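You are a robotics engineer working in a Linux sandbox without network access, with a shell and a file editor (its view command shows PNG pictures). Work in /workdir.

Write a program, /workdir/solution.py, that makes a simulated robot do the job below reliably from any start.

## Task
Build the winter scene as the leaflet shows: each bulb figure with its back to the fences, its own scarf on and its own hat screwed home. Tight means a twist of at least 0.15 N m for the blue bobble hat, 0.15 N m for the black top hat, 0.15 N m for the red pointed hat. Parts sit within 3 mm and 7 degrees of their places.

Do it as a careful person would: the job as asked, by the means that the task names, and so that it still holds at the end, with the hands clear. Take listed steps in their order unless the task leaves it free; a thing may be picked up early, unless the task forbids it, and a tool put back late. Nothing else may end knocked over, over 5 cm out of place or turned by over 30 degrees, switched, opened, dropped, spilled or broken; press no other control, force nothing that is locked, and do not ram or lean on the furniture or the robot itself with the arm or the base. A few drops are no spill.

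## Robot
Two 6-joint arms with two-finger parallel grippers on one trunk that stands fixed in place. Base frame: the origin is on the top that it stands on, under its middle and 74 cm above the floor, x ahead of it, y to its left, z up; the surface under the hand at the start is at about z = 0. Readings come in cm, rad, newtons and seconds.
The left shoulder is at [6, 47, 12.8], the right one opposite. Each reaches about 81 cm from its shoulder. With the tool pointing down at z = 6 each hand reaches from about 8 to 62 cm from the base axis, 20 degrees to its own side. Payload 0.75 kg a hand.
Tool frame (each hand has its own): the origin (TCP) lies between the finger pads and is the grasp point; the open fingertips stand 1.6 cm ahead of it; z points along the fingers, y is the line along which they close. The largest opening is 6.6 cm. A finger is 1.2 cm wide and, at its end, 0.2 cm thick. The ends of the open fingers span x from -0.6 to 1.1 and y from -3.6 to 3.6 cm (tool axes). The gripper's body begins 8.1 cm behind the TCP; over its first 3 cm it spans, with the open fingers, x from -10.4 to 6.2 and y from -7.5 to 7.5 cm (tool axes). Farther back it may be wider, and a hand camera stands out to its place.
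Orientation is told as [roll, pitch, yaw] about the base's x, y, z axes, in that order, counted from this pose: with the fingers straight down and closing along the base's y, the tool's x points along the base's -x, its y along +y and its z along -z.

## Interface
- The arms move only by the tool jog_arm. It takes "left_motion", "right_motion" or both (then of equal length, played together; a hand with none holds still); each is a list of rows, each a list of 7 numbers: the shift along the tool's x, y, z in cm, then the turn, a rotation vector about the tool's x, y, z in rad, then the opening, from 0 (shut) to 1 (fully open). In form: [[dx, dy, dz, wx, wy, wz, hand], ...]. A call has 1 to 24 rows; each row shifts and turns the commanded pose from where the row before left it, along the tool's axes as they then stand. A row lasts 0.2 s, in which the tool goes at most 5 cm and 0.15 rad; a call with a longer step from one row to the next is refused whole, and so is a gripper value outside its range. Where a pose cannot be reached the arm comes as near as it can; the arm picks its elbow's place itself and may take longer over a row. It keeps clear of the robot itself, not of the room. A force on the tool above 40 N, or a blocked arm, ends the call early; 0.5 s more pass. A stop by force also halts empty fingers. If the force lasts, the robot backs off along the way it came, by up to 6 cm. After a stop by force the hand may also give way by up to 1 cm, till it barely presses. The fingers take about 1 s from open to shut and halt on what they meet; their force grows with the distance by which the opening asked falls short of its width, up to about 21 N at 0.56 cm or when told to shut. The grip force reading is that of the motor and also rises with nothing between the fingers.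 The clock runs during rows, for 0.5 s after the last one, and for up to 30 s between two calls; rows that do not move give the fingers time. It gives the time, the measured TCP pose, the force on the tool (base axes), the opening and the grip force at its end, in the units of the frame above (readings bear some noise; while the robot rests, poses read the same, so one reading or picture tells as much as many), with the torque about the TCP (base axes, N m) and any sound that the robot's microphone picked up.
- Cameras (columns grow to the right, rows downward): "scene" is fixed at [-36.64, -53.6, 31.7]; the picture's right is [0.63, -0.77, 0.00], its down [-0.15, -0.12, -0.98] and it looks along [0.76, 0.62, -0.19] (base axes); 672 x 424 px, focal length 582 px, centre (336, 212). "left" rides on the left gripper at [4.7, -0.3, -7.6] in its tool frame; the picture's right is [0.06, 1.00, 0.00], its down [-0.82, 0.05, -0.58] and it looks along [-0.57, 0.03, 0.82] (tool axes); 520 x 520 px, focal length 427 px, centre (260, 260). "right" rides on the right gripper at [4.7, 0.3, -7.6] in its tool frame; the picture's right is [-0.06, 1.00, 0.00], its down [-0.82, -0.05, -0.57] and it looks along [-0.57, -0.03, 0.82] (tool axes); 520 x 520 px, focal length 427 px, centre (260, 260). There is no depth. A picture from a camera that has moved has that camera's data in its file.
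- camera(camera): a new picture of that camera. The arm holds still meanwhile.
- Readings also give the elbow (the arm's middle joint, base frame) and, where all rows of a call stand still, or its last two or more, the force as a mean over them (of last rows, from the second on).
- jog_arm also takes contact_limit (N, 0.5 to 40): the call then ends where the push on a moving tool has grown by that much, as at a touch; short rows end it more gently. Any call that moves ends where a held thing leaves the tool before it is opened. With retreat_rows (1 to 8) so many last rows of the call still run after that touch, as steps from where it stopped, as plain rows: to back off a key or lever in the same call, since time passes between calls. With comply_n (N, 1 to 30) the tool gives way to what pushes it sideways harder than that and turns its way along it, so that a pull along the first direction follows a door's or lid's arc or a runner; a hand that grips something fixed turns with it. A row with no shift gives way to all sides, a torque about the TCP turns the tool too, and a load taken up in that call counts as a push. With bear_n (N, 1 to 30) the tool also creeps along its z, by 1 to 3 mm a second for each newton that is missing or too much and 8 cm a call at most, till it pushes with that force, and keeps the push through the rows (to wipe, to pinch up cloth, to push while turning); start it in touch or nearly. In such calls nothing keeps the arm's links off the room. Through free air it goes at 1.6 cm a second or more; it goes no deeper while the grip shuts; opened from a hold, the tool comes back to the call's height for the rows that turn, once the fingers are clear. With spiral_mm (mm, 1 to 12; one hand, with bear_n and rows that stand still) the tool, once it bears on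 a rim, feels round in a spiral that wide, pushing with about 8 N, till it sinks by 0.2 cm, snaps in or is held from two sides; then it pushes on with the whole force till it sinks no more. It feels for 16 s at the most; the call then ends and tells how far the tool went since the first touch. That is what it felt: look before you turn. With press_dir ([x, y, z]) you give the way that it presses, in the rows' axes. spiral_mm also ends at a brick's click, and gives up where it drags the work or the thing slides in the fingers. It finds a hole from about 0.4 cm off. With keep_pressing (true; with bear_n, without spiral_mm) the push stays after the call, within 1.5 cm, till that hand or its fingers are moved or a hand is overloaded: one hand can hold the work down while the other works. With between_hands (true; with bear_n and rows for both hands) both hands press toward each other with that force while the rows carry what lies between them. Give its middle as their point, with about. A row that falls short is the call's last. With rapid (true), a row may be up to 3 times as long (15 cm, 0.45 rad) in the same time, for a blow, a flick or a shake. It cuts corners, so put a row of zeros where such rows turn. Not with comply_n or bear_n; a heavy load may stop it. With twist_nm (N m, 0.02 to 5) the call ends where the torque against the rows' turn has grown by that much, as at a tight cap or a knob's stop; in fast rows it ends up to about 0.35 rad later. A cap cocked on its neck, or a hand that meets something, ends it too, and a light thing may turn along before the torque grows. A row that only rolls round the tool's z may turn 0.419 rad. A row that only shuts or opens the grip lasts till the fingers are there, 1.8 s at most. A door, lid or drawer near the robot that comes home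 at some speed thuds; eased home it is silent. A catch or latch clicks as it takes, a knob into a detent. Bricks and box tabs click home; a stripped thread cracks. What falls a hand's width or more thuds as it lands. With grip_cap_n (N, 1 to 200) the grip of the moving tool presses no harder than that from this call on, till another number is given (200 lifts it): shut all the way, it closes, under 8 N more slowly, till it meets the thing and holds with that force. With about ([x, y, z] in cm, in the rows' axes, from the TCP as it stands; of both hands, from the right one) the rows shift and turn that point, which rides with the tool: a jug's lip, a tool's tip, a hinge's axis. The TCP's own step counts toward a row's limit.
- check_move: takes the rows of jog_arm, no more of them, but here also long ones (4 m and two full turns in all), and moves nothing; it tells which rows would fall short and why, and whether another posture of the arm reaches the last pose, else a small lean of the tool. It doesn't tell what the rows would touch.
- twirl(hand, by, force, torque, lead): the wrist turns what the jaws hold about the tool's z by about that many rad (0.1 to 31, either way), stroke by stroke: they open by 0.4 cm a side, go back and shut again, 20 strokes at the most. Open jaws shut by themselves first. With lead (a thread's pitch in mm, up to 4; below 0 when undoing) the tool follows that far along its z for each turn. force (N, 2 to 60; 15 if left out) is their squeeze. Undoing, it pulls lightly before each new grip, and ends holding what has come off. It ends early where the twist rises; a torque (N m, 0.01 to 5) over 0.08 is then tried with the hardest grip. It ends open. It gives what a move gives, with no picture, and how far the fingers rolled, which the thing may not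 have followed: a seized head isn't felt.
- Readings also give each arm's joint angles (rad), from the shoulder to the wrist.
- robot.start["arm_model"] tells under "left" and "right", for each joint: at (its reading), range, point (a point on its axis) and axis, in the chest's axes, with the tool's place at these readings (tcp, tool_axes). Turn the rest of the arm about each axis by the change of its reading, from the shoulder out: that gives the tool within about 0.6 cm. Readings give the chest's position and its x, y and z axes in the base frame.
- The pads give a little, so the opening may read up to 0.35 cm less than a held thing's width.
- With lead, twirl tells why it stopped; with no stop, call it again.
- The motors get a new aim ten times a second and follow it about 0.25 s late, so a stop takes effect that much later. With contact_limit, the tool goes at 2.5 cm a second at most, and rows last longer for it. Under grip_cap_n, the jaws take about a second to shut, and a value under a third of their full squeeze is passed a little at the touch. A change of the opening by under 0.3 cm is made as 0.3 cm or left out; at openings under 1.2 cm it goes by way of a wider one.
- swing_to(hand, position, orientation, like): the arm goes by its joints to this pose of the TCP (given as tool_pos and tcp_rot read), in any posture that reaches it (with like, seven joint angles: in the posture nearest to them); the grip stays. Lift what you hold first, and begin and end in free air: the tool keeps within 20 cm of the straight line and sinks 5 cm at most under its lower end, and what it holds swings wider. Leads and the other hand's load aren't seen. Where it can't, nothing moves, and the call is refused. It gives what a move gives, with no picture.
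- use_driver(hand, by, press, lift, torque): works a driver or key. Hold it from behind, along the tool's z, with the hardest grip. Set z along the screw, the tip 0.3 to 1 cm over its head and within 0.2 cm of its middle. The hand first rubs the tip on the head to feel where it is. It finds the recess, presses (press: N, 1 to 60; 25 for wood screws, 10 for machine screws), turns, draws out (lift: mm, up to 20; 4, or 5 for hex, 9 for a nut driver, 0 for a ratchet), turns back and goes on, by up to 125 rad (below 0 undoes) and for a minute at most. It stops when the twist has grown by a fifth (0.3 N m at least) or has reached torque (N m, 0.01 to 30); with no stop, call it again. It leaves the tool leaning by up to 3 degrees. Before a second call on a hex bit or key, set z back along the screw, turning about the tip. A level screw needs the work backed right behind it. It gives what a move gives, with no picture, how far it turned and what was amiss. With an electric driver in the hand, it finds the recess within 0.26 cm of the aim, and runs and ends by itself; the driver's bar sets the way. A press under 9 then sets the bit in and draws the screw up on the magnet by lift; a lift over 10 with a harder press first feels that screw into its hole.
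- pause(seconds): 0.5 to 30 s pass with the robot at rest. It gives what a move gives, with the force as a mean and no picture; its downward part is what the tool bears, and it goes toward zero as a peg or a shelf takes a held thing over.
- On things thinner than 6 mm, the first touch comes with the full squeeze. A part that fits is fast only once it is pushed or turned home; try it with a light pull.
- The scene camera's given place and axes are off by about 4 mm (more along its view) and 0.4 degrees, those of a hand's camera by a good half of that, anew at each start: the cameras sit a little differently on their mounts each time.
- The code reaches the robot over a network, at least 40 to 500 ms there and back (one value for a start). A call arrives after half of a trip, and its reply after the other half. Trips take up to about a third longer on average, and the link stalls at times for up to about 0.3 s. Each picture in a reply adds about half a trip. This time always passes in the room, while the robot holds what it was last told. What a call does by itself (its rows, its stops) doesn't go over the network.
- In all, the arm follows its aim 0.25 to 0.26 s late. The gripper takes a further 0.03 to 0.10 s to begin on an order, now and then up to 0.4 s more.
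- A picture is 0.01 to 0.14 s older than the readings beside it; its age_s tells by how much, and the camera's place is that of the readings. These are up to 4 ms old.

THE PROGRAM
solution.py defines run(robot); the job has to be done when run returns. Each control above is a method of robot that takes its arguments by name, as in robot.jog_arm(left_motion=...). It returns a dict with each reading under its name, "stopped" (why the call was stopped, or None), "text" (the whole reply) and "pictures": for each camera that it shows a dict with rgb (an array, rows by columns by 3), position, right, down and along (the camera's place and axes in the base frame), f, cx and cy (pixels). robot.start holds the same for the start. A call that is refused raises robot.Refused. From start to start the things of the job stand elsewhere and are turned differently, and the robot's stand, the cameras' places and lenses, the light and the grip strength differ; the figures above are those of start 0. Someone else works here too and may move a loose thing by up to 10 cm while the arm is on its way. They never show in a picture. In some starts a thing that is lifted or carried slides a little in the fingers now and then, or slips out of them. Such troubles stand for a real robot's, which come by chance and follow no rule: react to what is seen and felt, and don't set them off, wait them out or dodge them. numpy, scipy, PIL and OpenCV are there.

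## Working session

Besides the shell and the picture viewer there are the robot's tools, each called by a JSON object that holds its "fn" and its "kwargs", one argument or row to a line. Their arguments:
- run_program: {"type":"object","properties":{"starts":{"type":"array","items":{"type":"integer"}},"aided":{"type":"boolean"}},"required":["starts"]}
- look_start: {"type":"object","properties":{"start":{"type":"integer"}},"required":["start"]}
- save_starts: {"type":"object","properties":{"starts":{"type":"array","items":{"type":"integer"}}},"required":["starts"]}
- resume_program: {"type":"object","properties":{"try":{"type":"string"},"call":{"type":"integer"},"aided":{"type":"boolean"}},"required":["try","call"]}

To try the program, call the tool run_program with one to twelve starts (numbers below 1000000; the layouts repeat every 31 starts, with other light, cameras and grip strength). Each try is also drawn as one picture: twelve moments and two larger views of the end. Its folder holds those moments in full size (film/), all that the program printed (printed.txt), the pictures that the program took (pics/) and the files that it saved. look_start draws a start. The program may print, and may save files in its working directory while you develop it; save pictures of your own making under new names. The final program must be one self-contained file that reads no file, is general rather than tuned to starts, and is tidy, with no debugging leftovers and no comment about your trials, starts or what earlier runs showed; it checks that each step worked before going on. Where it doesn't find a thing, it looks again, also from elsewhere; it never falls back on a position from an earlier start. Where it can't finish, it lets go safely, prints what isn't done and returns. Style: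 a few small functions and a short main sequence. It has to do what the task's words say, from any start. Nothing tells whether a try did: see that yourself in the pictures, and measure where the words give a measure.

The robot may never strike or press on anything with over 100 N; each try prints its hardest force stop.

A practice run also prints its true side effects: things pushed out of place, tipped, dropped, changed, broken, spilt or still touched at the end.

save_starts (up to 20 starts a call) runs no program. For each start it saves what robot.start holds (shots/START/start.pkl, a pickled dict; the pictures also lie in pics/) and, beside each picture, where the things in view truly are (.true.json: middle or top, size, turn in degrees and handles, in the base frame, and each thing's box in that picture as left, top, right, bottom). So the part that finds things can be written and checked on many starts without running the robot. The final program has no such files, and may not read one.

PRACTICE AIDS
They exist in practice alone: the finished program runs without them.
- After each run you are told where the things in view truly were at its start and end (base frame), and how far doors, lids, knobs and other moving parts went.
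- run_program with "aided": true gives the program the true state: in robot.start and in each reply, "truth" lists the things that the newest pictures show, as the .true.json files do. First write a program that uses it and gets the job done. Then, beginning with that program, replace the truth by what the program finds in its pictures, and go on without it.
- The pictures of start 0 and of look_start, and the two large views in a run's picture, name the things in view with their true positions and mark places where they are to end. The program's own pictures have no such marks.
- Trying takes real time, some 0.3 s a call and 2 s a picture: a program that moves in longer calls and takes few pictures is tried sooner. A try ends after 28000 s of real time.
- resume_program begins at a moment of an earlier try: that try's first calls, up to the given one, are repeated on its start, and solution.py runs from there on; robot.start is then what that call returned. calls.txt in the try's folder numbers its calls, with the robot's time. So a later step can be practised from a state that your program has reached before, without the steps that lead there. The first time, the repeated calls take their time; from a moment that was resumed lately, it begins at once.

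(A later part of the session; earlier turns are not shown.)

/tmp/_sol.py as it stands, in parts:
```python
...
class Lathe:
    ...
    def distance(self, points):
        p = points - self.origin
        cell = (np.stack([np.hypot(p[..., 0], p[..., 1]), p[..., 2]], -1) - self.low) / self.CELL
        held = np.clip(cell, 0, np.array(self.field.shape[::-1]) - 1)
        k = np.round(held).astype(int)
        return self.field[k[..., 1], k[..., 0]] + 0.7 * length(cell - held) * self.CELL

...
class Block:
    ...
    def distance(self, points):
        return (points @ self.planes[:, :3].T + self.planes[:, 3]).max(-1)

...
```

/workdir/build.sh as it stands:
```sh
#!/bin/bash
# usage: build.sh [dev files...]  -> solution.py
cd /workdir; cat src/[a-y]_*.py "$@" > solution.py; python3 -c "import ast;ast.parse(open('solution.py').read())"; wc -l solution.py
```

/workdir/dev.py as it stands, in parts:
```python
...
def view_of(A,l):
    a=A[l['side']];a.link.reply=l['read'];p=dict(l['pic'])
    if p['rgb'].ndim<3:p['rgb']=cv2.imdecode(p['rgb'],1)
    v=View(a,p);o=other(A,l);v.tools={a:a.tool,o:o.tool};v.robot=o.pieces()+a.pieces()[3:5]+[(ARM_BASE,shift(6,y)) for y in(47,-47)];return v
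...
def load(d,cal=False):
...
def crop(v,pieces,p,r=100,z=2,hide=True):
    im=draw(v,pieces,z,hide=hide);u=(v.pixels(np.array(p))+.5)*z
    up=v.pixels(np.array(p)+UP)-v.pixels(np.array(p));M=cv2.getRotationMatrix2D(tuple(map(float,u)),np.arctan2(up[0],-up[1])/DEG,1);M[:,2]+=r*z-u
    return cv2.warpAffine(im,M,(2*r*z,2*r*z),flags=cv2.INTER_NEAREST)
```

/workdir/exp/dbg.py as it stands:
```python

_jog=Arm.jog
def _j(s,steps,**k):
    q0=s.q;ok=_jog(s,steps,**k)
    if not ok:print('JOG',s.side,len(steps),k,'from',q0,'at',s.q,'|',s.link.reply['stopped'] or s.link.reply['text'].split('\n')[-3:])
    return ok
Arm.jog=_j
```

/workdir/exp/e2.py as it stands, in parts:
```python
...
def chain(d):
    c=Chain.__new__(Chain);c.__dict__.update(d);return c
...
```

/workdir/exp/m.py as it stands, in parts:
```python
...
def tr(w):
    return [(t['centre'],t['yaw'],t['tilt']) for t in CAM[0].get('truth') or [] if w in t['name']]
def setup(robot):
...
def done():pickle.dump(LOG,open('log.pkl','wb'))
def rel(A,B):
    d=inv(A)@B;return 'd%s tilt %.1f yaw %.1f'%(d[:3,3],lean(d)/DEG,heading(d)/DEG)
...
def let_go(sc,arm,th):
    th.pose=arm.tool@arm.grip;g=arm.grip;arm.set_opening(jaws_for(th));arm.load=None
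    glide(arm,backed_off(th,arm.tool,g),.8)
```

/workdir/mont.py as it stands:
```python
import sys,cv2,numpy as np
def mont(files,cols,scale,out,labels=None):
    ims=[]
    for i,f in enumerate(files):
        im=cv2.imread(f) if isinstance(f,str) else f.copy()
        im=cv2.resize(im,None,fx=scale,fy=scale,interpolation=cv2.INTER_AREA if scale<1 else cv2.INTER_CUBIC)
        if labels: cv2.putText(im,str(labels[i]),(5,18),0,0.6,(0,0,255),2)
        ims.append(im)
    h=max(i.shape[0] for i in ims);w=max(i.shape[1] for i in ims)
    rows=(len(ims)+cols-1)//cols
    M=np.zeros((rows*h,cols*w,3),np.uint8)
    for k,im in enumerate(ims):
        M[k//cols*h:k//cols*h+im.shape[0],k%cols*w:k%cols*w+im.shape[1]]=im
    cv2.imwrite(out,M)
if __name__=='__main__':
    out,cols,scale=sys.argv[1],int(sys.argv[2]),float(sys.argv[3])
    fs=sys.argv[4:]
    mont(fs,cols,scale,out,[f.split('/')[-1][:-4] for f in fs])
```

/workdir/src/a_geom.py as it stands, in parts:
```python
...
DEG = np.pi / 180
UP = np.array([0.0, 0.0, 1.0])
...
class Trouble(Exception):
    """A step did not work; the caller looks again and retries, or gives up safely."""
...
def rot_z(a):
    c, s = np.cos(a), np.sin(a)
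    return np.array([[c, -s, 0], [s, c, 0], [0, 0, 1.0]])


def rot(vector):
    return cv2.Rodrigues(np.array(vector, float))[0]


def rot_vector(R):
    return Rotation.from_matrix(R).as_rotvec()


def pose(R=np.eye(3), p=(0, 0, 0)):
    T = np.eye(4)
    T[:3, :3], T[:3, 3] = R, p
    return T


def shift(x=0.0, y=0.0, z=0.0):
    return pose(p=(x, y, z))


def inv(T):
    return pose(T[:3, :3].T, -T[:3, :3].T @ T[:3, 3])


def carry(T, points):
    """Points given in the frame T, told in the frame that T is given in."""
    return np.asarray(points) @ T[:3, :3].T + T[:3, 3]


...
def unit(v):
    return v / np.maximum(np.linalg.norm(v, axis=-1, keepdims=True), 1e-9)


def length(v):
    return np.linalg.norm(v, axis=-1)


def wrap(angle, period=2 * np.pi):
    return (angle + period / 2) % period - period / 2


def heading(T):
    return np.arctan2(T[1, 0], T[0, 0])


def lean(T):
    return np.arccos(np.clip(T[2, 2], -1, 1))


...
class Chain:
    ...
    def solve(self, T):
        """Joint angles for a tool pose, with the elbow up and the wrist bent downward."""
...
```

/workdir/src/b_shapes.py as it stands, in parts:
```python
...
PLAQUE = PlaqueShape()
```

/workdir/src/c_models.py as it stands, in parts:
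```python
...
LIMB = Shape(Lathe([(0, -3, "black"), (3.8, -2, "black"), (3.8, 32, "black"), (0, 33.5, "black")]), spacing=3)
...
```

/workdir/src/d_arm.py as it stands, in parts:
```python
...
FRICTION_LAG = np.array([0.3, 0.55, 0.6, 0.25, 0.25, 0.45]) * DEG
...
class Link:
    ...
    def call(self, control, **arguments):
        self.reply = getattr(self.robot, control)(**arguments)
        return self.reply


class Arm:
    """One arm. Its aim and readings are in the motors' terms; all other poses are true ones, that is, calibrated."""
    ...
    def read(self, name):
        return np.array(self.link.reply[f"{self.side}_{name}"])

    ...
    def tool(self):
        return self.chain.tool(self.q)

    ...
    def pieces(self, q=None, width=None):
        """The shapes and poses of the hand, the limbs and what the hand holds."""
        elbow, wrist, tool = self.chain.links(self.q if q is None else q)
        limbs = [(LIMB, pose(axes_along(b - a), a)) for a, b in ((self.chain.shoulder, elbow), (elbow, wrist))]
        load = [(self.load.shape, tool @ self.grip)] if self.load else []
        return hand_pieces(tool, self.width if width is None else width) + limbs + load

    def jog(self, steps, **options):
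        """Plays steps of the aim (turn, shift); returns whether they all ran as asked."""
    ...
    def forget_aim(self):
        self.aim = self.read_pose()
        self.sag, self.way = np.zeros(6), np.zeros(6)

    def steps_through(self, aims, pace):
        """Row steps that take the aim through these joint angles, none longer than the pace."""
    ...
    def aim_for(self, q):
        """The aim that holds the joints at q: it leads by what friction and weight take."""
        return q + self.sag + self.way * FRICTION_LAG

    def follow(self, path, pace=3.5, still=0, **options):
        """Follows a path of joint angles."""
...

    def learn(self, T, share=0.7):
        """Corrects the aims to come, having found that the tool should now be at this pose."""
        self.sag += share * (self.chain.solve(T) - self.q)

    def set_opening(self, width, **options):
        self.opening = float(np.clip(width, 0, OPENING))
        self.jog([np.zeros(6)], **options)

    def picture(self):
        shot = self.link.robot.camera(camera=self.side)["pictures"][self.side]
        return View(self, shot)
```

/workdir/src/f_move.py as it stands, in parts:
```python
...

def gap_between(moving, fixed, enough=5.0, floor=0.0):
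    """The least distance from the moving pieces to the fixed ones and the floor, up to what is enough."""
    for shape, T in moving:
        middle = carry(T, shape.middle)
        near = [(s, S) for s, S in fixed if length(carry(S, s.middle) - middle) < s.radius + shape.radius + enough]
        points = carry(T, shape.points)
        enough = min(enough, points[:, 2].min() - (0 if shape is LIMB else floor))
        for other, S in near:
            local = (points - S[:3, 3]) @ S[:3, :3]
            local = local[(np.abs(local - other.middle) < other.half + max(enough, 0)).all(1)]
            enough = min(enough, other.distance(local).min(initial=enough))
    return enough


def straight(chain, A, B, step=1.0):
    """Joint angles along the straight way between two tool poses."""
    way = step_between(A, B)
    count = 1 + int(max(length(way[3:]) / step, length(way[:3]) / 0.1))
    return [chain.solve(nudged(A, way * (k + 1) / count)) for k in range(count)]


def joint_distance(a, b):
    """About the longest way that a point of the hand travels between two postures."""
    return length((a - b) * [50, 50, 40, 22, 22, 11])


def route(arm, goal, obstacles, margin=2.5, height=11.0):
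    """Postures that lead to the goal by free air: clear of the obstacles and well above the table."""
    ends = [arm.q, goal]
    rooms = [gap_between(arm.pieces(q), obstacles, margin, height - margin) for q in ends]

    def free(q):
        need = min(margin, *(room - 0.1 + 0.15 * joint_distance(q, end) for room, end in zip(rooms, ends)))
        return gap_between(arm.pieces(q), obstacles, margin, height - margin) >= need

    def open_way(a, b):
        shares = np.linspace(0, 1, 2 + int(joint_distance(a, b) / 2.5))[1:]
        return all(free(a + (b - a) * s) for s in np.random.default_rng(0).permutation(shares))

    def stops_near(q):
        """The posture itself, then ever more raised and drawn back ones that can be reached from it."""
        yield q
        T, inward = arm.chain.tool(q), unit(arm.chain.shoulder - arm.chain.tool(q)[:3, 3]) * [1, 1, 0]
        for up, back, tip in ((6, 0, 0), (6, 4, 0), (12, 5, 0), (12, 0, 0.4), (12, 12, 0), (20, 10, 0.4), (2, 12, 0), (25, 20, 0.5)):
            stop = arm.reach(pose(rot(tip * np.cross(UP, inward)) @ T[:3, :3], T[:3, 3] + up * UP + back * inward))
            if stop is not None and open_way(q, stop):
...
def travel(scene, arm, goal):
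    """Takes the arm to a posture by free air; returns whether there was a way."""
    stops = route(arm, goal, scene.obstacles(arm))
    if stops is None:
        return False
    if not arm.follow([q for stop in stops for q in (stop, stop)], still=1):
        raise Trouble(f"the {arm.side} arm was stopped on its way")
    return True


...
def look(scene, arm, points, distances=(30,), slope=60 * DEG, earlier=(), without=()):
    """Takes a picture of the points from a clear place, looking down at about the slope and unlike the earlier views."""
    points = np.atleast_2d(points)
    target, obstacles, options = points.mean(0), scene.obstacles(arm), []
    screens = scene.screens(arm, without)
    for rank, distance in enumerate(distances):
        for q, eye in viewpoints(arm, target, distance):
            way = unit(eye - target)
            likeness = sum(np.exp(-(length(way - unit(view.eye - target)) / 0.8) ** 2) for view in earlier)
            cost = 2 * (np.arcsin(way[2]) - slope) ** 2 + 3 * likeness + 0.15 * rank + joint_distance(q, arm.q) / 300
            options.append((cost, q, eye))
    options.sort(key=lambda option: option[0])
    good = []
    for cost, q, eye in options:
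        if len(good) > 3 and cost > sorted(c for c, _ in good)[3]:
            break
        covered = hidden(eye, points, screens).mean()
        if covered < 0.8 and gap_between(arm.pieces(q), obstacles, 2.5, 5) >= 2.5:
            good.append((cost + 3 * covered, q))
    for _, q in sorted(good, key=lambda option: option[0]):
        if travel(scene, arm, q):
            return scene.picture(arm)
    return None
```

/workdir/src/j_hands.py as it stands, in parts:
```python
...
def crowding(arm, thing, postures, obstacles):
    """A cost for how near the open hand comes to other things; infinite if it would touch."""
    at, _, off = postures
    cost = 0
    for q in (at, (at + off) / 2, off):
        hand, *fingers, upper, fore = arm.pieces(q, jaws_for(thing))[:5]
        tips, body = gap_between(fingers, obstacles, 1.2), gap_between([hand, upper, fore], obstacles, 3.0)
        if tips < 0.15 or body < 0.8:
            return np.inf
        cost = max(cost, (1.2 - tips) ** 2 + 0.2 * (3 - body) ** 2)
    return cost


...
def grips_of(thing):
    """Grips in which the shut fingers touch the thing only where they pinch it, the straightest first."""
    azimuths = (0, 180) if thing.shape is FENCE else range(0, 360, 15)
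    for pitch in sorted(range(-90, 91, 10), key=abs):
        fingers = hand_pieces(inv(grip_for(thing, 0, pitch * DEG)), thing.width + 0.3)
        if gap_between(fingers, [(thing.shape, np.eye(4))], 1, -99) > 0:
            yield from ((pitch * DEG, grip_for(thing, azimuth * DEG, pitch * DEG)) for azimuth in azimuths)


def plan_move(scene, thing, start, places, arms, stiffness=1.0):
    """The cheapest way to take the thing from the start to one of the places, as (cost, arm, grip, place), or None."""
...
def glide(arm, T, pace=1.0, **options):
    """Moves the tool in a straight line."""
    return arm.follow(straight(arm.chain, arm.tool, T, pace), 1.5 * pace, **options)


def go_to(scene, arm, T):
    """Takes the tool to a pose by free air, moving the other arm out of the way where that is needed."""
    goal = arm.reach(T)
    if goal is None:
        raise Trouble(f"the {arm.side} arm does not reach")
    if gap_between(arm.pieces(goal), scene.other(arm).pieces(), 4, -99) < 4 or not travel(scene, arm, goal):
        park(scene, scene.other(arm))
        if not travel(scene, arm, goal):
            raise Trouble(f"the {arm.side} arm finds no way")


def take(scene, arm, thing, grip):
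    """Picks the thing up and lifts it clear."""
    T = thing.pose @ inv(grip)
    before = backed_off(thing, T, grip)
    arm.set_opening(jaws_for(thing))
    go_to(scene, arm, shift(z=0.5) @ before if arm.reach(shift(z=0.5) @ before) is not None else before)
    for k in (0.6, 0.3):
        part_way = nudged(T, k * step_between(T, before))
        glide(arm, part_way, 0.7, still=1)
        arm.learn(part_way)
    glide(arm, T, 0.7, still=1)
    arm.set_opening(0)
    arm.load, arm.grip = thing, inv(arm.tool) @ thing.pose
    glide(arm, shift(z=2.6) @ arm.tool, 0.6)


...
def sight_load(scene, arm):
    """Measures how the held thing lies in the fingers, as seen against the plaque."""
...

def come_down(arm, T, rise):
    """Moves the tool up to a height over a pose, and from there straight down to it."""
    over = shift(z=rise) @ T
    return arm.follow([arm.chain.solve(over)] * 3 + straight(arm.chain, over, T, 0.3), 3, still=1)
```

View /workdir/runs/025_start1/film.png

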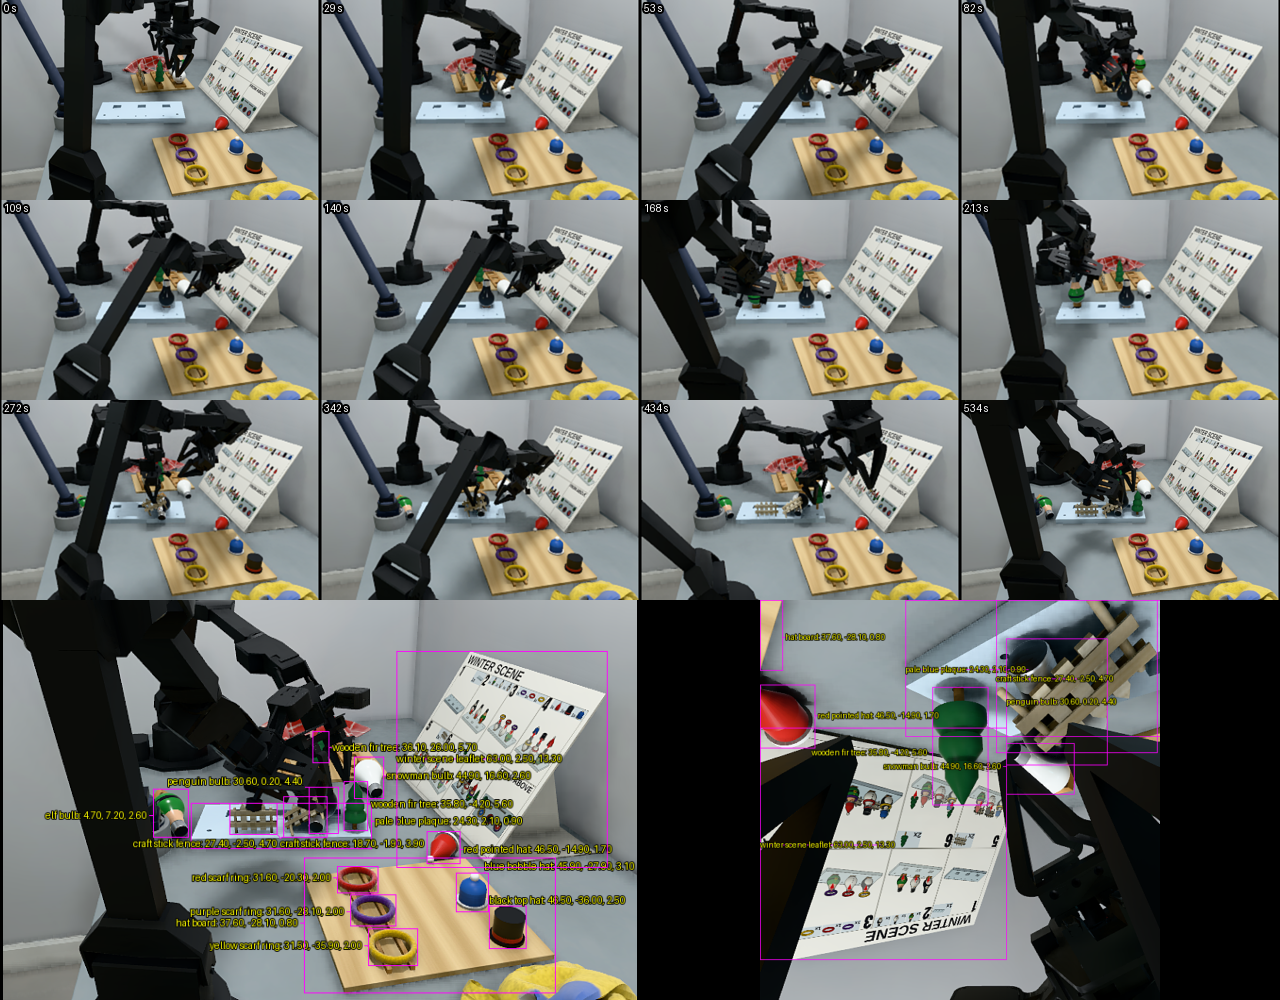

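```bash
cd /workdir && python3 - <<'EOF'
s=open('src/d_arm.py').read()
i=s.index('    def learn(');j=s.index('    def set_opening(')
s=s[:i]+'''    def learn(self, share=0.7):
        """Notes how far the joints have come to rest from their aim, in free air."""
        self.sag += share * (self.motors.solve(self.aim) - self.aim_for(self.q))

    def relax(self):
        """Brings the aim back to where the arm is, so that it presses on nothing."""
        self.way = np.zeros(6)
        self.follow([self.q])

    def slide(self, offsets, **options):
        """Shifts the aim, a row for each of these offsets from where it is now; the hand keeps its direction."""
        steps = np.diff([np.zeros(3), *offsets], axis=0) @ self.aim[:3, :3]
        return self.jog([np.r_[0, 0, 0, step] for step in steps], **options)

'''+s[j:]
open('src/d_arm.py','w').write(s)

s=open('src/f_move.py').read()
old=s[s.index('def gap_between'):s.index('def straight')]
new='''def gap_between(moving, fixed, enough=5.0):
    """The least distance from the moving pieces to the fixed ones, up to what is enough."""
    for shape, T in moving:
        middle = carry(T, shape.middle)
        near = [(s, S) for s, S in fixed if length(carry(S, s.middle) - middle) < s.radius + shape.radius + enough]
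        points = carry(T, shape.points) if near else None
        for other, S in near:
            local = (points - S[:3, 3]) @ S[:3, :3]
            local = local[(np.abs(local - other.middle) < other.half + max(enough, 0)).all(1)]
            enough = min(enough, other.distance(local).min(initial=enough))
    return enough


def lowest(pieces):
    """The height of the pieces' lowest point, leaving out the limbs."""
    return min(T[2, 3] + (shape.points @ T[2, :3]).min() for shape, T in pieces if shape is not LIMB)


'''
s=s.replace(old,new)
old=s[s.index('    ends = [arm.q, goal]'):s.index('    def open_way')]
new='''    ends = [arm.q, goal]
    rooms = [np.array([gap_between(arm.pieces(q), obstacles, margin), lowest(arm.pieces(q))]) for q in ends]

    def free(q):
        """Near its ends the way may be about as tight and as low as they are."""
        near_ends = [room - 0.1 + np.array([0.05, 0.25]) * joint_distance(q, end) for room, end in zip(rooms, ends)]
        gap, low = np.min([(margin, height), *near_ends], 0)
        return lowest(arm.pieces(q)) >= low and gap_between(arm.pieces(q), obstacles, margin) >= gap

'''
s=s.replace(old,new)
s=s.replace('''    if not arm.follow([q for stop in stops for q in (stop, stop)], still=1):
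        raise Trouble(f"the {arm.side} arm was stopped on its way")
''','''    if not arm.follow([q for stop in stops for q in (stop, stop, stop)]):
        raise Trouble(f"the {arm.side} arm was stopped on its way")
    arm.learn()
''')
s=s.replace('if covered < 0.8 and gap_between(arm.pieces(q), obstacles, 2.5, 5) >= 2.5:','if covered < 0.8 and lowest(arm.pieces(q)) > 7.5 and gap_between(arm.pieces(q), obstacles, 2.5) >= 2.5:')
open('src/f_move.py','w').write(s)

s=open('src/j_hands.py').read()
s=s.replace('''        tips, body = gap_between(fingers, obstacles, 1.2), gap_between([hand, upper, fore], obstacles, 3.0)
''','''        tips = gap_between(fingers, obstacles, min(1.2, lowest(fingers)))
        body = gap_between([hand, upper, fore], obstacles, min(3.0, lowest([hand])))
''').replace(', 1, -99) > 0',', 1) > 0').replace(', 4, -99) < 4',', 4) < 4').replace('arm.learn(part_way)','arm.learn()')
i=s.index('def come_down')
s=s[:i]+'''def line_up(arm, goal, within):
    """Lowers the held thing through the air, over and over, until it comes to rest this near the goal.

    Sticky joints land a little differently each time; after a steady descent they go on straight.
    """
    outward = unit((goal[:3, 3] - arm.chain.shoulder) * [1, 1, 0])
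    sideways, stick = np.cross(UP, outward), FRICTION_LAG[0] * length(goal[:3, 3] - arm.chain.shoulder)
    for attempt in range(14):
        here = arm.tool @ arm.grip
        miss, turn = goal[:3, 3] - here[:3, 3], rot_vector(goal[:3, :3] @ here[:3, :3].T)
        askew = length(turn * [1, 1, 1.6]) > 0.9 * DEG + within / 10
        if attempt and length(miss * [1, 1, 0.35]) < within * (1 + attempt / 12) and not askew:
            return
        if askew:
            turned = pose(rot(turn) @ arm.aim[:3, :3], arm.aim[:3, 3] + np.cross(turn, arm.tool[:3, 3] - here[:3, 3]) + UP)
            arm.jog(arm.steps_through([arm.motors.solve(turned)], 1))
        swing = not attempt or askew or abs(miss @ sideways) > 0.6 * within
        miss = miss * (1 if attempt < 2 else 0.7) - (0 if swing else (miss @ sideways) * sideways) - askew * UP
        rows = zip((1.2, 1.5, 1.5, 1.5, 1.25, 1, 0.75, 0.5, 0.25, 0), (0, -2, -2, -0.5, 1, 1, 0, 0, 0, 0))
        arm.slide([miss + up * UP + swing * side * stick * sideways for up, side in rows])


def sink(arm, depth, slack=0.3):
    """Lowers the tool in small steps; returns whether it went down this far without being held up."""
    top = arm.tool[2, 3]
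    for asked in itertools.count(0.2, 0.2):
        arm.slide([-0.1 * UP, -0.2 * UP])
        gone = top - arm.tool[2, 3]
        if gone > depth or asked - gone > slack:
            return gone > depth
'''
open('src/j_hands.py','w').write(s)
EOF
cat > exp/m1.py <<'EOF'
_slide=Arm.slide
def slide(s,o,**k):
    r=_slide(s,o,**k)
    if s.load and getattr(s,'ref',None) is not None:
        d=inv(s.ref)@s.tool@s.grip;print('    ' +('shot' if len(o)>4 else 'sink'),10*d[:3,3],'%.1f %.1f'%(lean(d)/DEG,heading(d)/DEG),s.read('force')[2])
    return r
Arm.slide=slide
def show(sc,name):
    sc.picture(sc.last);print('  truth',tr(name),tr('plaque'))
def insert(sc,name,spots,turns,z=1.8,within=.045,press=.4):
    th=sc.things[name];t0=time.process_time();sc.tag=name
    if th.tilt>30:print(name,'lies');return
    goals=lambda:[sc.plaque.pose@pose(rot_z(a*DEG),(*s,z)) for s in spots for a in turns]
    plan=plan_move(sc,th,th.pose,[g@shift(z=-th.depth) for g in goals()],sc.arms)
    if plan is None:print(name,'no plan');return
    cost,arm,grip,goal=plan;print(name,arm.side,round(cost,2),'pitch %.0f'%(180-lean(grip)/DEG),'%.1fs'%(time.process_time()-t0));on=inv(sc.plaque.pose)@goal@shift(z=th.depth)
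    arm.ref=None;sc.last=sc.other(arm);take(sc,arm,th,grip);print(' grip',arm.width,rel(inv(grip),inv(arm.grip)))
    if abs(arm.width-th.width)>.5:arm.load=None;th.pose=None;arm.set_opening(6.6);print(' LOST');return
    G=lambda z:sc.plaque.pose@on@shift(z=z);T=lambda z:G(z)@inv(arm.grip);now=lambda:inv(G(0))@arm.tool@arm.grip
    go_to(sc,arm,T(2));glide(arm,T(.9),.4,still=1);arm.learn()
    for rnd in range(4):
        g0=arm.tool@arm.grip;p0=sc.plaque.pose
        f,V=sight_load(sc,arm);arm.ref=G(0)
        print(' views',[(v.n,(v.eye-g0[:3,3]).round(0)) for v in V],'fit',f.count,round(f.support,2),rel(g0,f.pose),'| plaque',rel(p0,sc.plaque.pose))
        try:
            tt=min(tr(name.split()[-1]),key=lambda t:length(carry(sc.G,t[0])-f.pose[:3,3]));tp=tr('plaque')[0];Pt=pose(rot_z(tp[1]*DEG),(*tp[0][:2],0))
            print('  truth err',10*(carry(inv(sc.plaque.pose)@f.pose,th.shape.middle)-carry(inv(Pt),tt[0])),'yaw %.1f'%wrap((heading(f.pose)-heading(sc.plaque.pose))/DEG-tt[1]+tp[1],180),'tilt',tt[2],round(lean(f.pose)/DEG,1))
        except Exception as e:print('  no truth')
        line_up(arm,G(.2),within)
        if sink(arm,now()[2,3]+.3):break
        arm.slide([UP*k for k in(.4,.8,1.2)])
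    left=now()[2,3]+th.depth+press;arm.slide([-UP*left*k for k in np.linspace(0,1,2+int(left/.3))[1:]]);print(' home',10*now()[:3,3],arm.read('force'),arm.width)
    arm.ref=None;th.pose=G(-th.depth)
    if 'hat' in name:
        show(sc,name);arm.relax()
        for k in range(4):
            r=sc.link.call('twirl',hand=arm.side,by=3.2,force=20,torque=.2,lead=3);print(r['text'].split('\n')[-4:],r['stopped'],arm.width,10*now()[:3,3]);show(sc,name);print('  ',tr('bulb'))
        arm.forget_aim()
    else:arm.relax()
    let_go(sc,arm,th);th.pose=G(-th.depth);show(sc,name.split()[-1])
    print(' goal',carry(inv(sc.G)@th.pose,th.shape.middle),'%.1fs'%(time.process_time()-t0))
def run(robot):
    sc=setup(robot);sc.things['bobble hat'].depth=sc.things['top hat'].depth=1.5
    try:
        for k,n in enumerate(('penguin','snowman','elf')):insert(sc,n,[PLAQUE.POCKETS[k]],(0,))
        for k,n in enumerate(('yellow','red','purple')):insert(sc,n+' scarf',[PLAQUE.POCKETS[k]],range(0,360,20),.7+11.5,.15,.3)
        for k,n in enumerate(('bobble','top')):insert(sc,n+' hat',[PLAQUE.POCKETS[k]],range(0,360,20),.7+11.5,.07,.5)
        insert(sc,'first fence',[(-4.7,5)],(0,180));insert(sc,'second fence',[(4.7,5)],(0,180))
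        insert(sc,'first tree',[(-12.5,4)],range(0,360,20));insert(sc,'second tree',[(12.5,4)],range(0,360,20))
    finally:done()
EOF
./build.sh exp/dbg.py exp/m.py exp/m1.py
```

```text
1462 solution.py
```

{"fn": "run_program", "kwargs": {
  "starts": [1],
  "aided": true
}}

```text
start 1: the program crashed; ended at 434 s after 233 calls; force stops 0; side effects: snow scarf1 is still touched; picture: runs/027_start1/film.png
truly, at the start (base frame, cm): pale blue plaque middle [24.3, 2.2, 0.9], turned 169.0 degrees; penguin bulb middle [45.2, 33.8, 6.6], turned -91.0 degrees; yellow scarf ring middle [31.5, -35.9, 2.0], turned 90.0 degrees; snowman bulb middle [45.1, 26.3, 6.6], turned -1.0 degrees; red scarf ring middle [31.6, -20.3, 2.0], turned 90.0 degrees; elf bulb middle [50.8, 44.2, 6.6], turned 68.0 degrees; purple scarf ring middle [31.6, -28.1, 2.0], turned 90.0 degrees; wooden fir tree middle [38.2, 34.9, 5.7], turned -143.0 degrees; craft stick fence middle [29.4, 40.1, 4.0], turned -91.0 degrees; wooden fir tree middle [36.0, 26.0, 5.7], turned 89.0 degrees; craft stick fence middle [29.1, 28.1, 4.0], turned -91.0 degrees; blue bobble hat middle [45.9, -27.9, 3.1], turned 4.0 degrees; black top hat middle [46.5, -36.0, 2.5], turned 86.0 degrees; red pointed hat middle [46.5, -14.9, 1.7], turned -51.0 degrees; hat board middle [37.6, -28.1, 0.8], turned -90.0 degrees; figure board middle [38.2, 33.9, 1.2], turned -91.0 degrees
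truly, at the end (base frame, cm): pale blue plaque middle [24.3, 2.2, 0.9], turned 169.0 degrees; penguin bulb middle [32.7, 3.5, 4.2], turned -54.0 degrees; yellow scarf ring middle [33.9, 3.2, 6.9], turned -114.0 degrees; snowman bulb middle [24.0, 5.1, 6.6], turned 169.0 degrees; red scarf ring middle [31.4, -20.4, 4.6], turned 89.0 degrees; elf bulb middle [16.0, 6.7, 6.5], turned 168.0 degrees; purple scarf ring middle [31.6, -28.1, 2.0], turned 90.0 degrees; wooden fir tree middle [38.1, 34.9, 5.7], turned -143.0 degrees; craft stick fence middle [29.4, 40.1, 4.0], turned -91.0 degrees; wooden fir tree middle [36.0, 26.0, 5.7], turned 89.0 degrees; craft stick fence middle [29.1, 28.1, 4.0], turned -91.0 degrees; blue bobble hat middle [45.9, -27.9, 3.1], turned 4.0 degrees; black top hat middle [46.5, -36.0, 2.5], turned 86.0 degrees; red pointed hat middle [46.5, -14.9, 1.7], turned -51.0 degrees; hat board middle [37.6, -28.1, 0.8], turned -90.0 degrees; figure board middle [38.2, 33.9, 1.2], turned -91.0 degrees
Traceback (most recent call last):
  File "solution.py", line 1458, in run
    for k,n in enumerate(('yellow','red','purple')):insert(sc,n+' scarf',[PLAQUE.POCKETS[k]],range(0,360,20),.7+11.5,.15,.3)
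                                                    ~~~~~~^^^^^^^^^^^^^^^^^^^^^^^^^^^^^^^^^^^^^^^^^^^^^^^^^^^^^^^^^^^^^^^^^^
  File "solution.py", line 1432, in insert
    go_to(sc,arm,T(2));glide(arm,T(.9),.4,still=1);arm.learn()
    ~~~~~^^^^^^^^^^^^^
  File "solution.py", line 1253, in go_to
    raise Trouble(f"the {arm.side} arm does not reach")
<run_path>.Trouble: the right arm does not reach
```

```bash
cd /workdir && cat runs/027*/out.txt
```

```text
G [0.21 0.25] -0.25751234937741185
penguin left 0.03 pitch 0 0.0s
 grip 2.47 d[-0.03 -0.03  0.14] tilt 0.2 yaw 0.0
 views [(0, array([ -3., -19.,  17.])), (1, array([ 17., -14.,  11.])), (2, array([ 5., -1., 19.]))] fit 249 0.66 d[ 0.02 -0.37  0.11] tilt 1.6 yaw 1.2 | plaque d[-0.01  0.01  0.02] tilt 0.0 yaw -0.0
  truth err [-0.12 -0.75 -0.27] yaw 1.2 tilt 1 1.7
    shot [-1.75  0.27  8.32] 0.8 0.2 1.5
    shot [-1.    0.69  1.33] 0.9 0.3 1.8
    shot [-0.36 -0.17  0.52] 0.8 0.3 0.5
    shot [-0.65 -0.26  2.01] 0.8 0.3 1.4
    shot [-0.01  0.67  2.1 ] 0.8 0.3 1.7
    shot [-1.06  0.52  3.23] 1.0 0.3 1.1
    shot [ 0.17 -1.55 -0.39] 0.6 0.3 1.1
    shot [-1.04  0.43  3.93] 1.0 0.3 0.3
    shot [-0.44  0.53  2.22] 1.0 0.3 1.6
    sink [ 0.03 -0.08 -0.49] 0.8 0.3 3.0
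    sink [ 0.03 -0.08 -0.49] 0.8 0.3 2.3
    sink [-0.23 -0.01 -0.57] 1.1 0.4 6.5
    sink [ 2.13 -2.72  4.18] 0.4 0.3 -2.3
 views [(3, array([ 13., -11.,  10.])), (4, array([ 4., -0., 19.]))] fit 140 0.65 d[ 0.02  0.03 -0.04] tilt 0.8 yaw -0.2 | plaque d[ 0.02 -0.01 -0.01] tilt 0.0 yaw 0.0
  truth err [ 1.76 -0.69 -1.68] yaw 1.1 tilt 2 1.2
    shot [-2.57  3.3   9.91] 1.1 -0.0 2.4
    shot [ 1.53 -1.11 -5.51] 0.2 -0.0 1.1
    shot [-0.01 -0.38  0.79] 0.3 -0.1 1.3
    shot [-0.54 -0.77  2.8 ] 0.3 0.0 1.9
    shot [-0.07  0.19  1.6 ] 0.5 -0.0 1.5
    sink [-0.22  0.38  0.89] 0.5 -0.1 1.5
    sink [-0.67  0.79 -0.01] 0.7 -0.0 1.1
    sink [-0.93  1.11 -1.39] 0.7 -0.0 5.7
    sink [ 1.69 -2.12  3.98] 0.1 0.0 -3.1
 views [(5, array([ 14., -12.,  10.])), (6, array([ 5., -1., 19.]))] fit 139 0.63 d[0.   0.07 0.05] tilt 0.4 yaw 0.3 | plaque d[-0.01 -0.    0.  ] tilt 0.0 yaw 0.1
  truth err [ 1.41 -0.56 -2.13] yaw 1.3 tilt 1 0.5
    shot [-3.   2.4 10.4] 0.7 0.2 2.4
    shot [ 1.23 -1.52 -1.8 ] 0.4 0.3 6.3
    shot [-0.34  0.3   1.41] 0.6 0.3 2.4
    sink [-0.11 -0.12 -0.6 ] 0.5 0.3 1.8
    sink [-0.7   0.44 -0.69] 0.6 0.3 1.0
    sink [-0.92  0.63 -1.29] 0.6 0.3 5.5
    sink [ 2.43 -2.94  2.98] 0.6 0.3 -3.7
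 views [(7, array([ 14., -12.,  10.])), (8, array([ 5., -1., 19.]))] fit 137 0.61 d[-0.05  0.01 -0.02] tilt 0.5 yaw -0.2 | plaque d[-0.02 -0.01 -0.01] tilt 0.0 yaw -0.0
  truth err [ 1.84 -1.31 -1.72] yaw 1.1 tilt 1 0.3
    shot [-3.79  2.6   9.92] 1.2 0.0 2.0
    shot [ 1.88 -1.17 -3.91] 0.4 0.2 0.8
    shot [-0.46  0.86  1.7 ] 0.8 0.1 1.4
    shot [ 0.54 -0.37  0.89] 0.6 0.0 1.3
    shot [-0.15  0.29  3.5 ] 0.7 0.1 1.8
    sink [-0.41  0.78  2.51] 0.8 0.1 1.8
    sink [ 0.13 -0.2  -1.7 ] 0.7 0.1 2.1
    sink [ 0.13 -0.2  -1.8 ] 0.7 0.1 6.0
    sink [-0.09 -0.   -1.79] 0.8 0.0 8.6
    sink [-0.41  0.42 -1.77] 1.0 0.1 8.5
    sink [ 2.   -2.35  1.78] 0.4 0.1 -2.2
    shot [-1.38  1.05 -1.77] 1.4 0.1 13.0
 home [-1.38  1.05 -1.77] [ 1.7 -4.8 13. ] 2.47
  truth [([26.3, 5.4, 4.4], -49.0, 105)] [([24.3, 2.2, 0.9], 169.0, 0)]
 goal [33.68  3.25  6.44] 8.6s
snowman left 0.21 pitch 0 0.2s
 grip 2.44 d[ 0.07 -0.    0.09] tilt 0.0 yaw 0.2
 views [(10, array([ 17., -15.,  11.])), (11, array([ -5., -19.,  17.])), (12, array([ 5., -1., 18.]))] fit 222 0.58 d[ 2.54 -0.31 -0.23] tilt 18.1 yaw 11.4 | plaque d[-0.01  0.02  0.01] tilt 0.0 yaw -0.1
  truth err [ 0.18  0.69 -1.22] yaw 7.9 tilt 18 18.1
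    shot [-1.3   0.29  7.09] 0.3 0.7 2.6
    shot [0.03 0.45 2.29] 0.3 0.6 2.9
    sink [0.05 0.28 0.79] 0.3 0.8 3.0
    sink [-0.45  1.53  0.9 ] 0.4 0.9 5.1
    sink [ 0.25  1.47 -0.79] 0.3 0.8 5.5
    sink [-0.95  1.76 -0.99] 0.5 0.8 9.9
    sink [ 1.46 -3.03 -0.26] 0.8 1.2 -2.3
 views [(13, array([  3., -17.,  11.])), (14, array([15., -8., 21.])), (15, array([ 2., -1., 20.]))] fit 262 0.73 d[ 0.33 -0.08  0.14] tilt 2.7 yaw -7.0 | plaque d[-0.01 -0.01  0.01] tilt 0.0 yaw 0.0
  truth err [ 0.36  0.17 -0.64] yaw 0.2 tilt 3 3.1
    shot [-1.02  1.62  7.76] 0.2 -0.4 3.2
    shot [-0.45 -0.67  1.87] 0.2 -0.2 2.9
    shot [-0.23  0.72  2.06] 0.2 -0.4 1.9
    shot [-0.02  0.39  1.66] 0.1 -0.3 2.0
    sink [0.3  0.56 0.56] 0.2 -0.2 3.8
    sink [0.38 1.58 0.18] 0.3 -0.3 4.8
    sink [ 0.48  2.28 -0.21] 0.4 -0.4 6.9
    sink [ 2.41 -3.25  0.2 ] 0.6 0.1 -3.2
 views [(16, array([15., -8., 21.])), (17, array([ -4., -22.,  12.])), (18, array([ 1., -1., 20.]))] fit 290 0.8 d[-0.05  0.12  0.1 ] tilt 0.1 yaw 2.0 | plaque d[ 0.01 -0.    0.01] tilt 0.0 yaw 0.0
  truth err [-0.22  0.79 -1.52] yaw 2.0 tilt 1 0.6
    shot [-0.89  3.74  7.58] 0.7 -0.5 2.4
    shot [-0.08 -1.4   0.11] 0.4 -0.4 2.5
    shot [ 0.07 -0.93  1.01] 0.5 -0.5 1.5
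    shot [-0.78  0.24  3.81] 0.6 -0.5 2.4
    shot [0.22 0.28 2.2 ] 0.6 -0.5 2.3
    sink [-0.11  0.44  1.11] 0.7 -0.4 1.9
    sink [-0.1   0.63  0.23] 0.8 -0.4 1.9
    sink [-0.11  1.76 -0.54] 1.0 -0.5 6.8
    sink [ 2.46 -4.86 -0.37] 0.3 -0.0 -3.7
 views [(19, array([  3., -17.,  11.])), (20, array([15., -8., 21.])), (21, array([ 1., -0., 20.]))] fit 288 0.76 d[-0.11  0.16  0.22] tilt 0.6 yaw -1.9 | plaque d[-0.02  0.    0.  ] tilt 0.0 yaw -0.0
  truth err [-0.34 -0.4  -0.74] yaw 0.1 tilt 0 0.3
    shot [-1.14  4.3  10.7 ] 1.0 -0.7 3.1
    shot [0.13 0.16 2.45] 0.3 0.2 3.1
    sink [-0.15  0.36  0.75] 0.3 0.3 3.3
    sink [ 0.51  1.3  -0.75] 0.3 0.2 5.2
    sink [ 0.81  1.05 -1.64] 0.5 0.4 4.2
    sink [-0.36  1.19 -1.94] 0.3 0.3 9.7
    sink [ 1.23 -1.04 -0.88] 0.5 0.6 -2.1
    shot [-0.65  0.57 -2.76] 0.0 0.2 8.5
 home [-0.65  0.57 -2.76] [-1.7 -0.1  8.5] 2.44
  truth [([24.0, 5.1, 6.6], 169.0, 9)] [([24.3, 2.2, 0.9], 169.0, 0)]
 goal [24.88  4.94  6.46] 6.4s
elf left 0.61 pitch 10 0.6s
 grip 2.46 d[-0.11  0.07  0.02] tilt 0.2 yaw 0.2
 views [(23, array([ 11., -19.,  12.])), (24, array([ -3., -20.,  17.])), (25, array([ 6.,  2., 18.]))] fit 270 0.69 d[ 0.23  0.26 -0.08] tilt 0.8 yaw 7.3 | plaque d[0.02 0.01 0.01] tilt 0.0 yaw 0.1
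  truth err [ 0.64  0.37 -0.87] yaw 1.3 tilt 0 0.4
    shot [0.18 4.05 5.31] 1.0 -0.3 2.6
    shot [ 0.53  0.24 -0.58] 0.7 -0.2 2.5
    shot [-0.27 -0.52  1.22] 0.6 -0.3 1.6
    shot [0.32 0.18 1.8 ] 0.6 -0.3 1.3
    sink [ 0.45 -0.12  0.  ] 0.6 -0.2 2.5
    sink [ 0.4  -0.22 -1.49] 0.7 -0.1 2.1
    sink [-0.25  0.2  -1.92] 0.8 -0.1 3.9
    sink [-0.02 -0.18 -4.32] 0.8 -0.0 3.0
    sink [ -0.55   0.91 -11.41] 1.0 -0.1 9.9
 home [ -0.55   0.91 -11.41] [ 1.4 -3.5  9.9] 2.43
  truth [([16.0, 6.7, 6.5], 168.0, 0)] [([24.3, 2.2, 0.9], 169.0, 0)]
 goal [16.03  6.65  6.47] 3.0s
yellow scarf right 0.73 pitch 10 0.7s
 grip 5.53 d[ 0.02 -0.04  0.07] tilt 0.1 yaw -0.0
 views [(27, array([-9., 15.,  8.])), (28, array([15., 12.,  3.])), (29, array([-0.,  4., 10.]))] fit 140 0.63 d[-0.29 -0.32  0.27] tilt 0.2 yaw 0.2 | plaque d[ 0.03 -0.05  0.  ] tilt 0.0 yaw -0.0
  truth err [-0.41 -0.57 -0.24] yaw 1.1 tilt 1 1.2
    shot [-1.35 -1.8   0.37] 1.2 0.2 2.0
    shot [0.29 0.08 1.16] 1.3 0.2 2.8
    sink [ 0.58  0.09 -0.84] 1.3 0.2 2.7
    sink [ 0.26  0.08 -1.44] 1.3 0.2 1.7
    sink [-0.37  0.23 -1.24] 1.1 0.1 1.5
    sink [ 1.59 -0.33  9.45] 1.3 0.4 -3.6
 views [(30, array([ 3., 18.,  7.])), (31, array([-17.,  14.,   8.])), (32, array([-0.,  3., 10.]))] fit 138 0.61 d[-0.06 -0.02  0.23] tilt 1.4 yaw -0.0 | plaque d[-0.02  0.01 -0.  ] tilt 0.0 yaw 0.0
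  truth err [ 0.46 -0.65 -0.27] yaw 1.4 tilt 1 0.3
    shot [-0.77  0.08  3.41] 0.5 0.2 2.9
    sink [-1.22 -0.17  1.78] 0.5 0.2 2.7
    sink [-1.13 -0.14 -0.41] 0.5 0.1 3.4
    sink [-1.48 -0.15 -0.29] 0.6 0.1 2.2
    sink [-1.82 -0.15 -3.49] 0.6 0.0 2.2
    shot [ -1.21   0.45 -53.02] 0.5 -0.7 1.6
 home [ -1.21   0.45 -53.02] [5.  8.7 1.6] 5.5
  truth [([33.9, 3.2, 6.9], -114.0, 5), ([31.6, -20.3, 2.0], 90.0, 0), ([31.6, -28.1, 2.0], 90.0, 0)] [([24.3, 2.2, 0.9], 169.0, 0)]
 goal [33.7   3.27  7.73] 3.6s
red scarf right 0.84 pitch 0 1.9s
 grip 5.4 d[-0.13 -0.07  0.13] tilt 0.6 yaw 0.6
```

```bash
cd /workdir && cat > _c.py <<'EOF'
from dev import *
A,log,c=load('27');ims=[]
P=c['plaque']
for i,k in ((0,0),(1,0),(3,0),(5,0),(16,1),(17,1),(19,1),(20,1)):
    v=view_of(A,log[i]);p=carry(P,[*PLAQUE.POCKETS[k],2.2])
    im=crop(v,[],p,r=58,z=4);ims.append(np.clip((im/255.)**.6*255,0,255).astype(np.uint8))
cv2.imwrite('v/a.png',np.vstack([np.hstack(ims[:4]),np.hstack(ims[4:])]))
EOF
python3 _c.py
```

```text
(no output)
```

View /workdir/v/a.png

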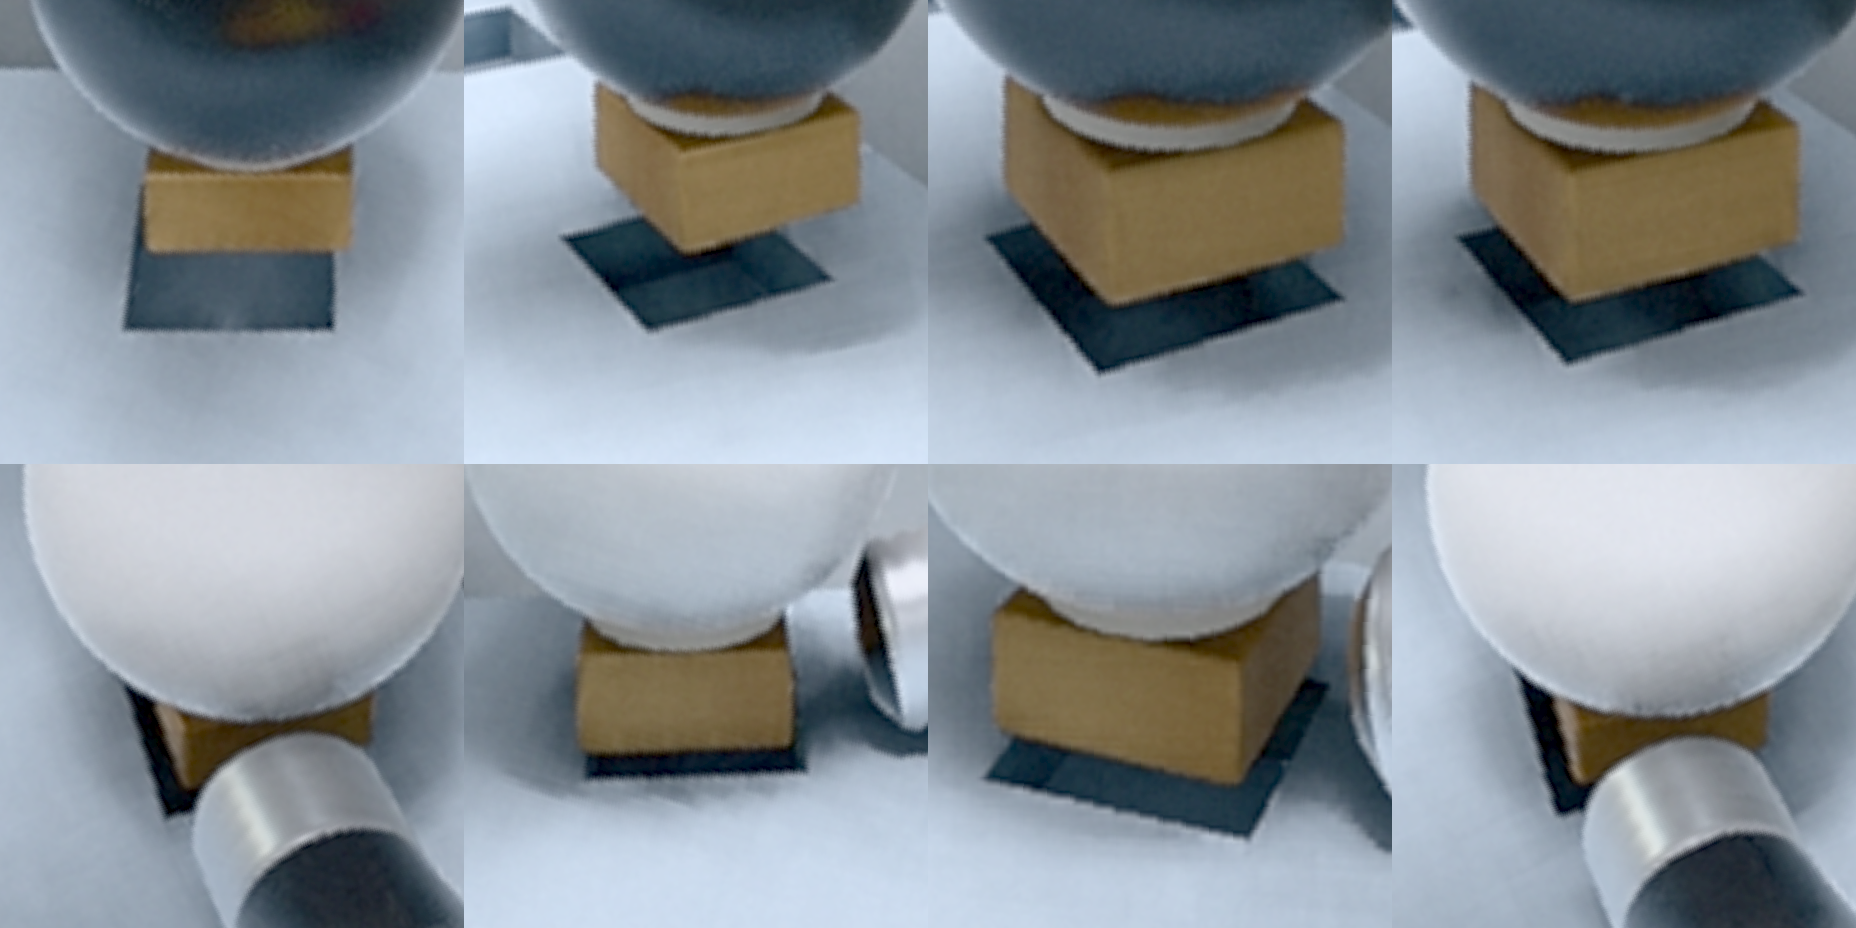

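```bash
cd /workdir && python3 - <<'EOF'
s=open('exp/m1.py').read()
s=s.replace("""        arm.slide([UP*k for k in(.4,.8,1.2)])
""","""        if DIAG:
            g=arm.grip;f,V=sight_load(sc,arm);print('  BLOCKED',[v.n for v in V],rel(G(0),f.pose),'by reading',rel(G(0),arm.tool@g),'plaque',rel(arm.ref,G(0)));arm.grip=g
        arm.slide([UP*k for k in(.5,1,1.5,2,2,2,1.6,1.3)])
""")
s='DIAG=0\n'+s
open('exp/m1.py','w').write(s)
open('exp/m3.py','w').write('''
DIAG=1
def run(robot):
    sc=setup(robot)
    try:
        for k,n in enumerate(('penguin','snowman')):insert(sc,n,[PLAQUE.POCKETS[k]],(0,))
    finally:done()
''')
EOF
./build.sh exp/dbg.py exp/m.py exp/m1.py exp/m3.py
```

```text
1472 solution.py
```

{"fn": "run_program", "kwargs": {
  "starts": [1],
  "aided": true
}}

```text
start 1: the program ran to its end; ended at 159 s after 85 calls; force stops 0; side effects: none; picture: runs/028_start1/film.png
truly, at the start (base frame, cm): pale blue plaque middle [24.3, 2.2, 0.9], turned 169.0 degrees; penguin bulb middle [45.2, 33.8, 6.6], turned -91.0 degrees; yellow scarf ring middle [31.5, -35.9, 2.0], turned 90.0 degrees; snowman bulb middle [45.1, 26.3, 6.6], turned -1.0 degrees; red scarf ring middle [31.6, -20.3, 2.0], turned 90.0 degrees; elf bulb middle [50.8, 44.2, 6.6], turned 68.0 degrees; purple scarf ring middle [31.6, -28.1, 2.0], turned 90.0 degrees; wooden fir tree middle [38.2, 34.9, 5.7], turned -143.0 degrees; craft stick fence middle [29.4, 40.1, 4.0], turned -91.0 degrees; wooden fir tree middle [36.0, 26.0, 5.7], turned 89.0 degrees; craft stick fence middle [29.1, 28.1, 4.0], turned -91.0 degrees; blue bobble hat middle [45.9, -27.9, 3.1], turned 4.0 degrees; black top hat middle [46.5, -36.0, 2.5], turned 86.0 degrees; red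 pointed hat middle [46.5, -14.9, 1.7], turned -51.0 degrees; hat board middle [37.6, -28.1, 0.8], turned -90.0 degrees; figure board middle [38.2, 33.9, 1.2], turned -91.0 degrees
truly, at the end (base frame, cm): pale blue plaque middle [24.3, 2.2, 0.9], turned 169.0 degrees; penguin bulb middle [33.7, 3.1, 6.5], turned 168.0 degrees; yellow scarf ring middle [31.5, -35.9, 2.0], turned 90.0 degrees; snowman bulb middle [24.9, 4.9, 6.5], turned 168.0 degrees; red scarf ring middle [31.6, -20.3, 2.0], turned 90.0 degrees; elf bulb middle [50.8, 44.2, 6.6], turned 68.0 degrees; purple scarf ring middle [31.6, -28.1, 2.0], turned 90.0 degrees; wooden fir tree middle [38.1, 34.9, 5.7], turned -143.0 degrees; craft stick fence middle [29.4, 40.1, 4.0], turned -91.0 degrees; wooden fir tree middle [36.0, 26.0, 5.7], turned 89.0 degrees; craft stick fence middle [29.1, 28.1, 4.0], turned -91.0 degrees; blue bobble hat middle [45.9, -27.9, 3.1], turned 4.0 degrees; black top hat middle [46.5, -36.0, 2.5], turned 86.0 degrees; red pointed hat middle [46.5, -14.9, 1.7], turned -51.0 degrees; hat board middle [37.6, -28.1, 0.8], turned -90.0 degrees; figure board middle [38.2, 33.9, 1.2], turned -91.0 degrees
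```

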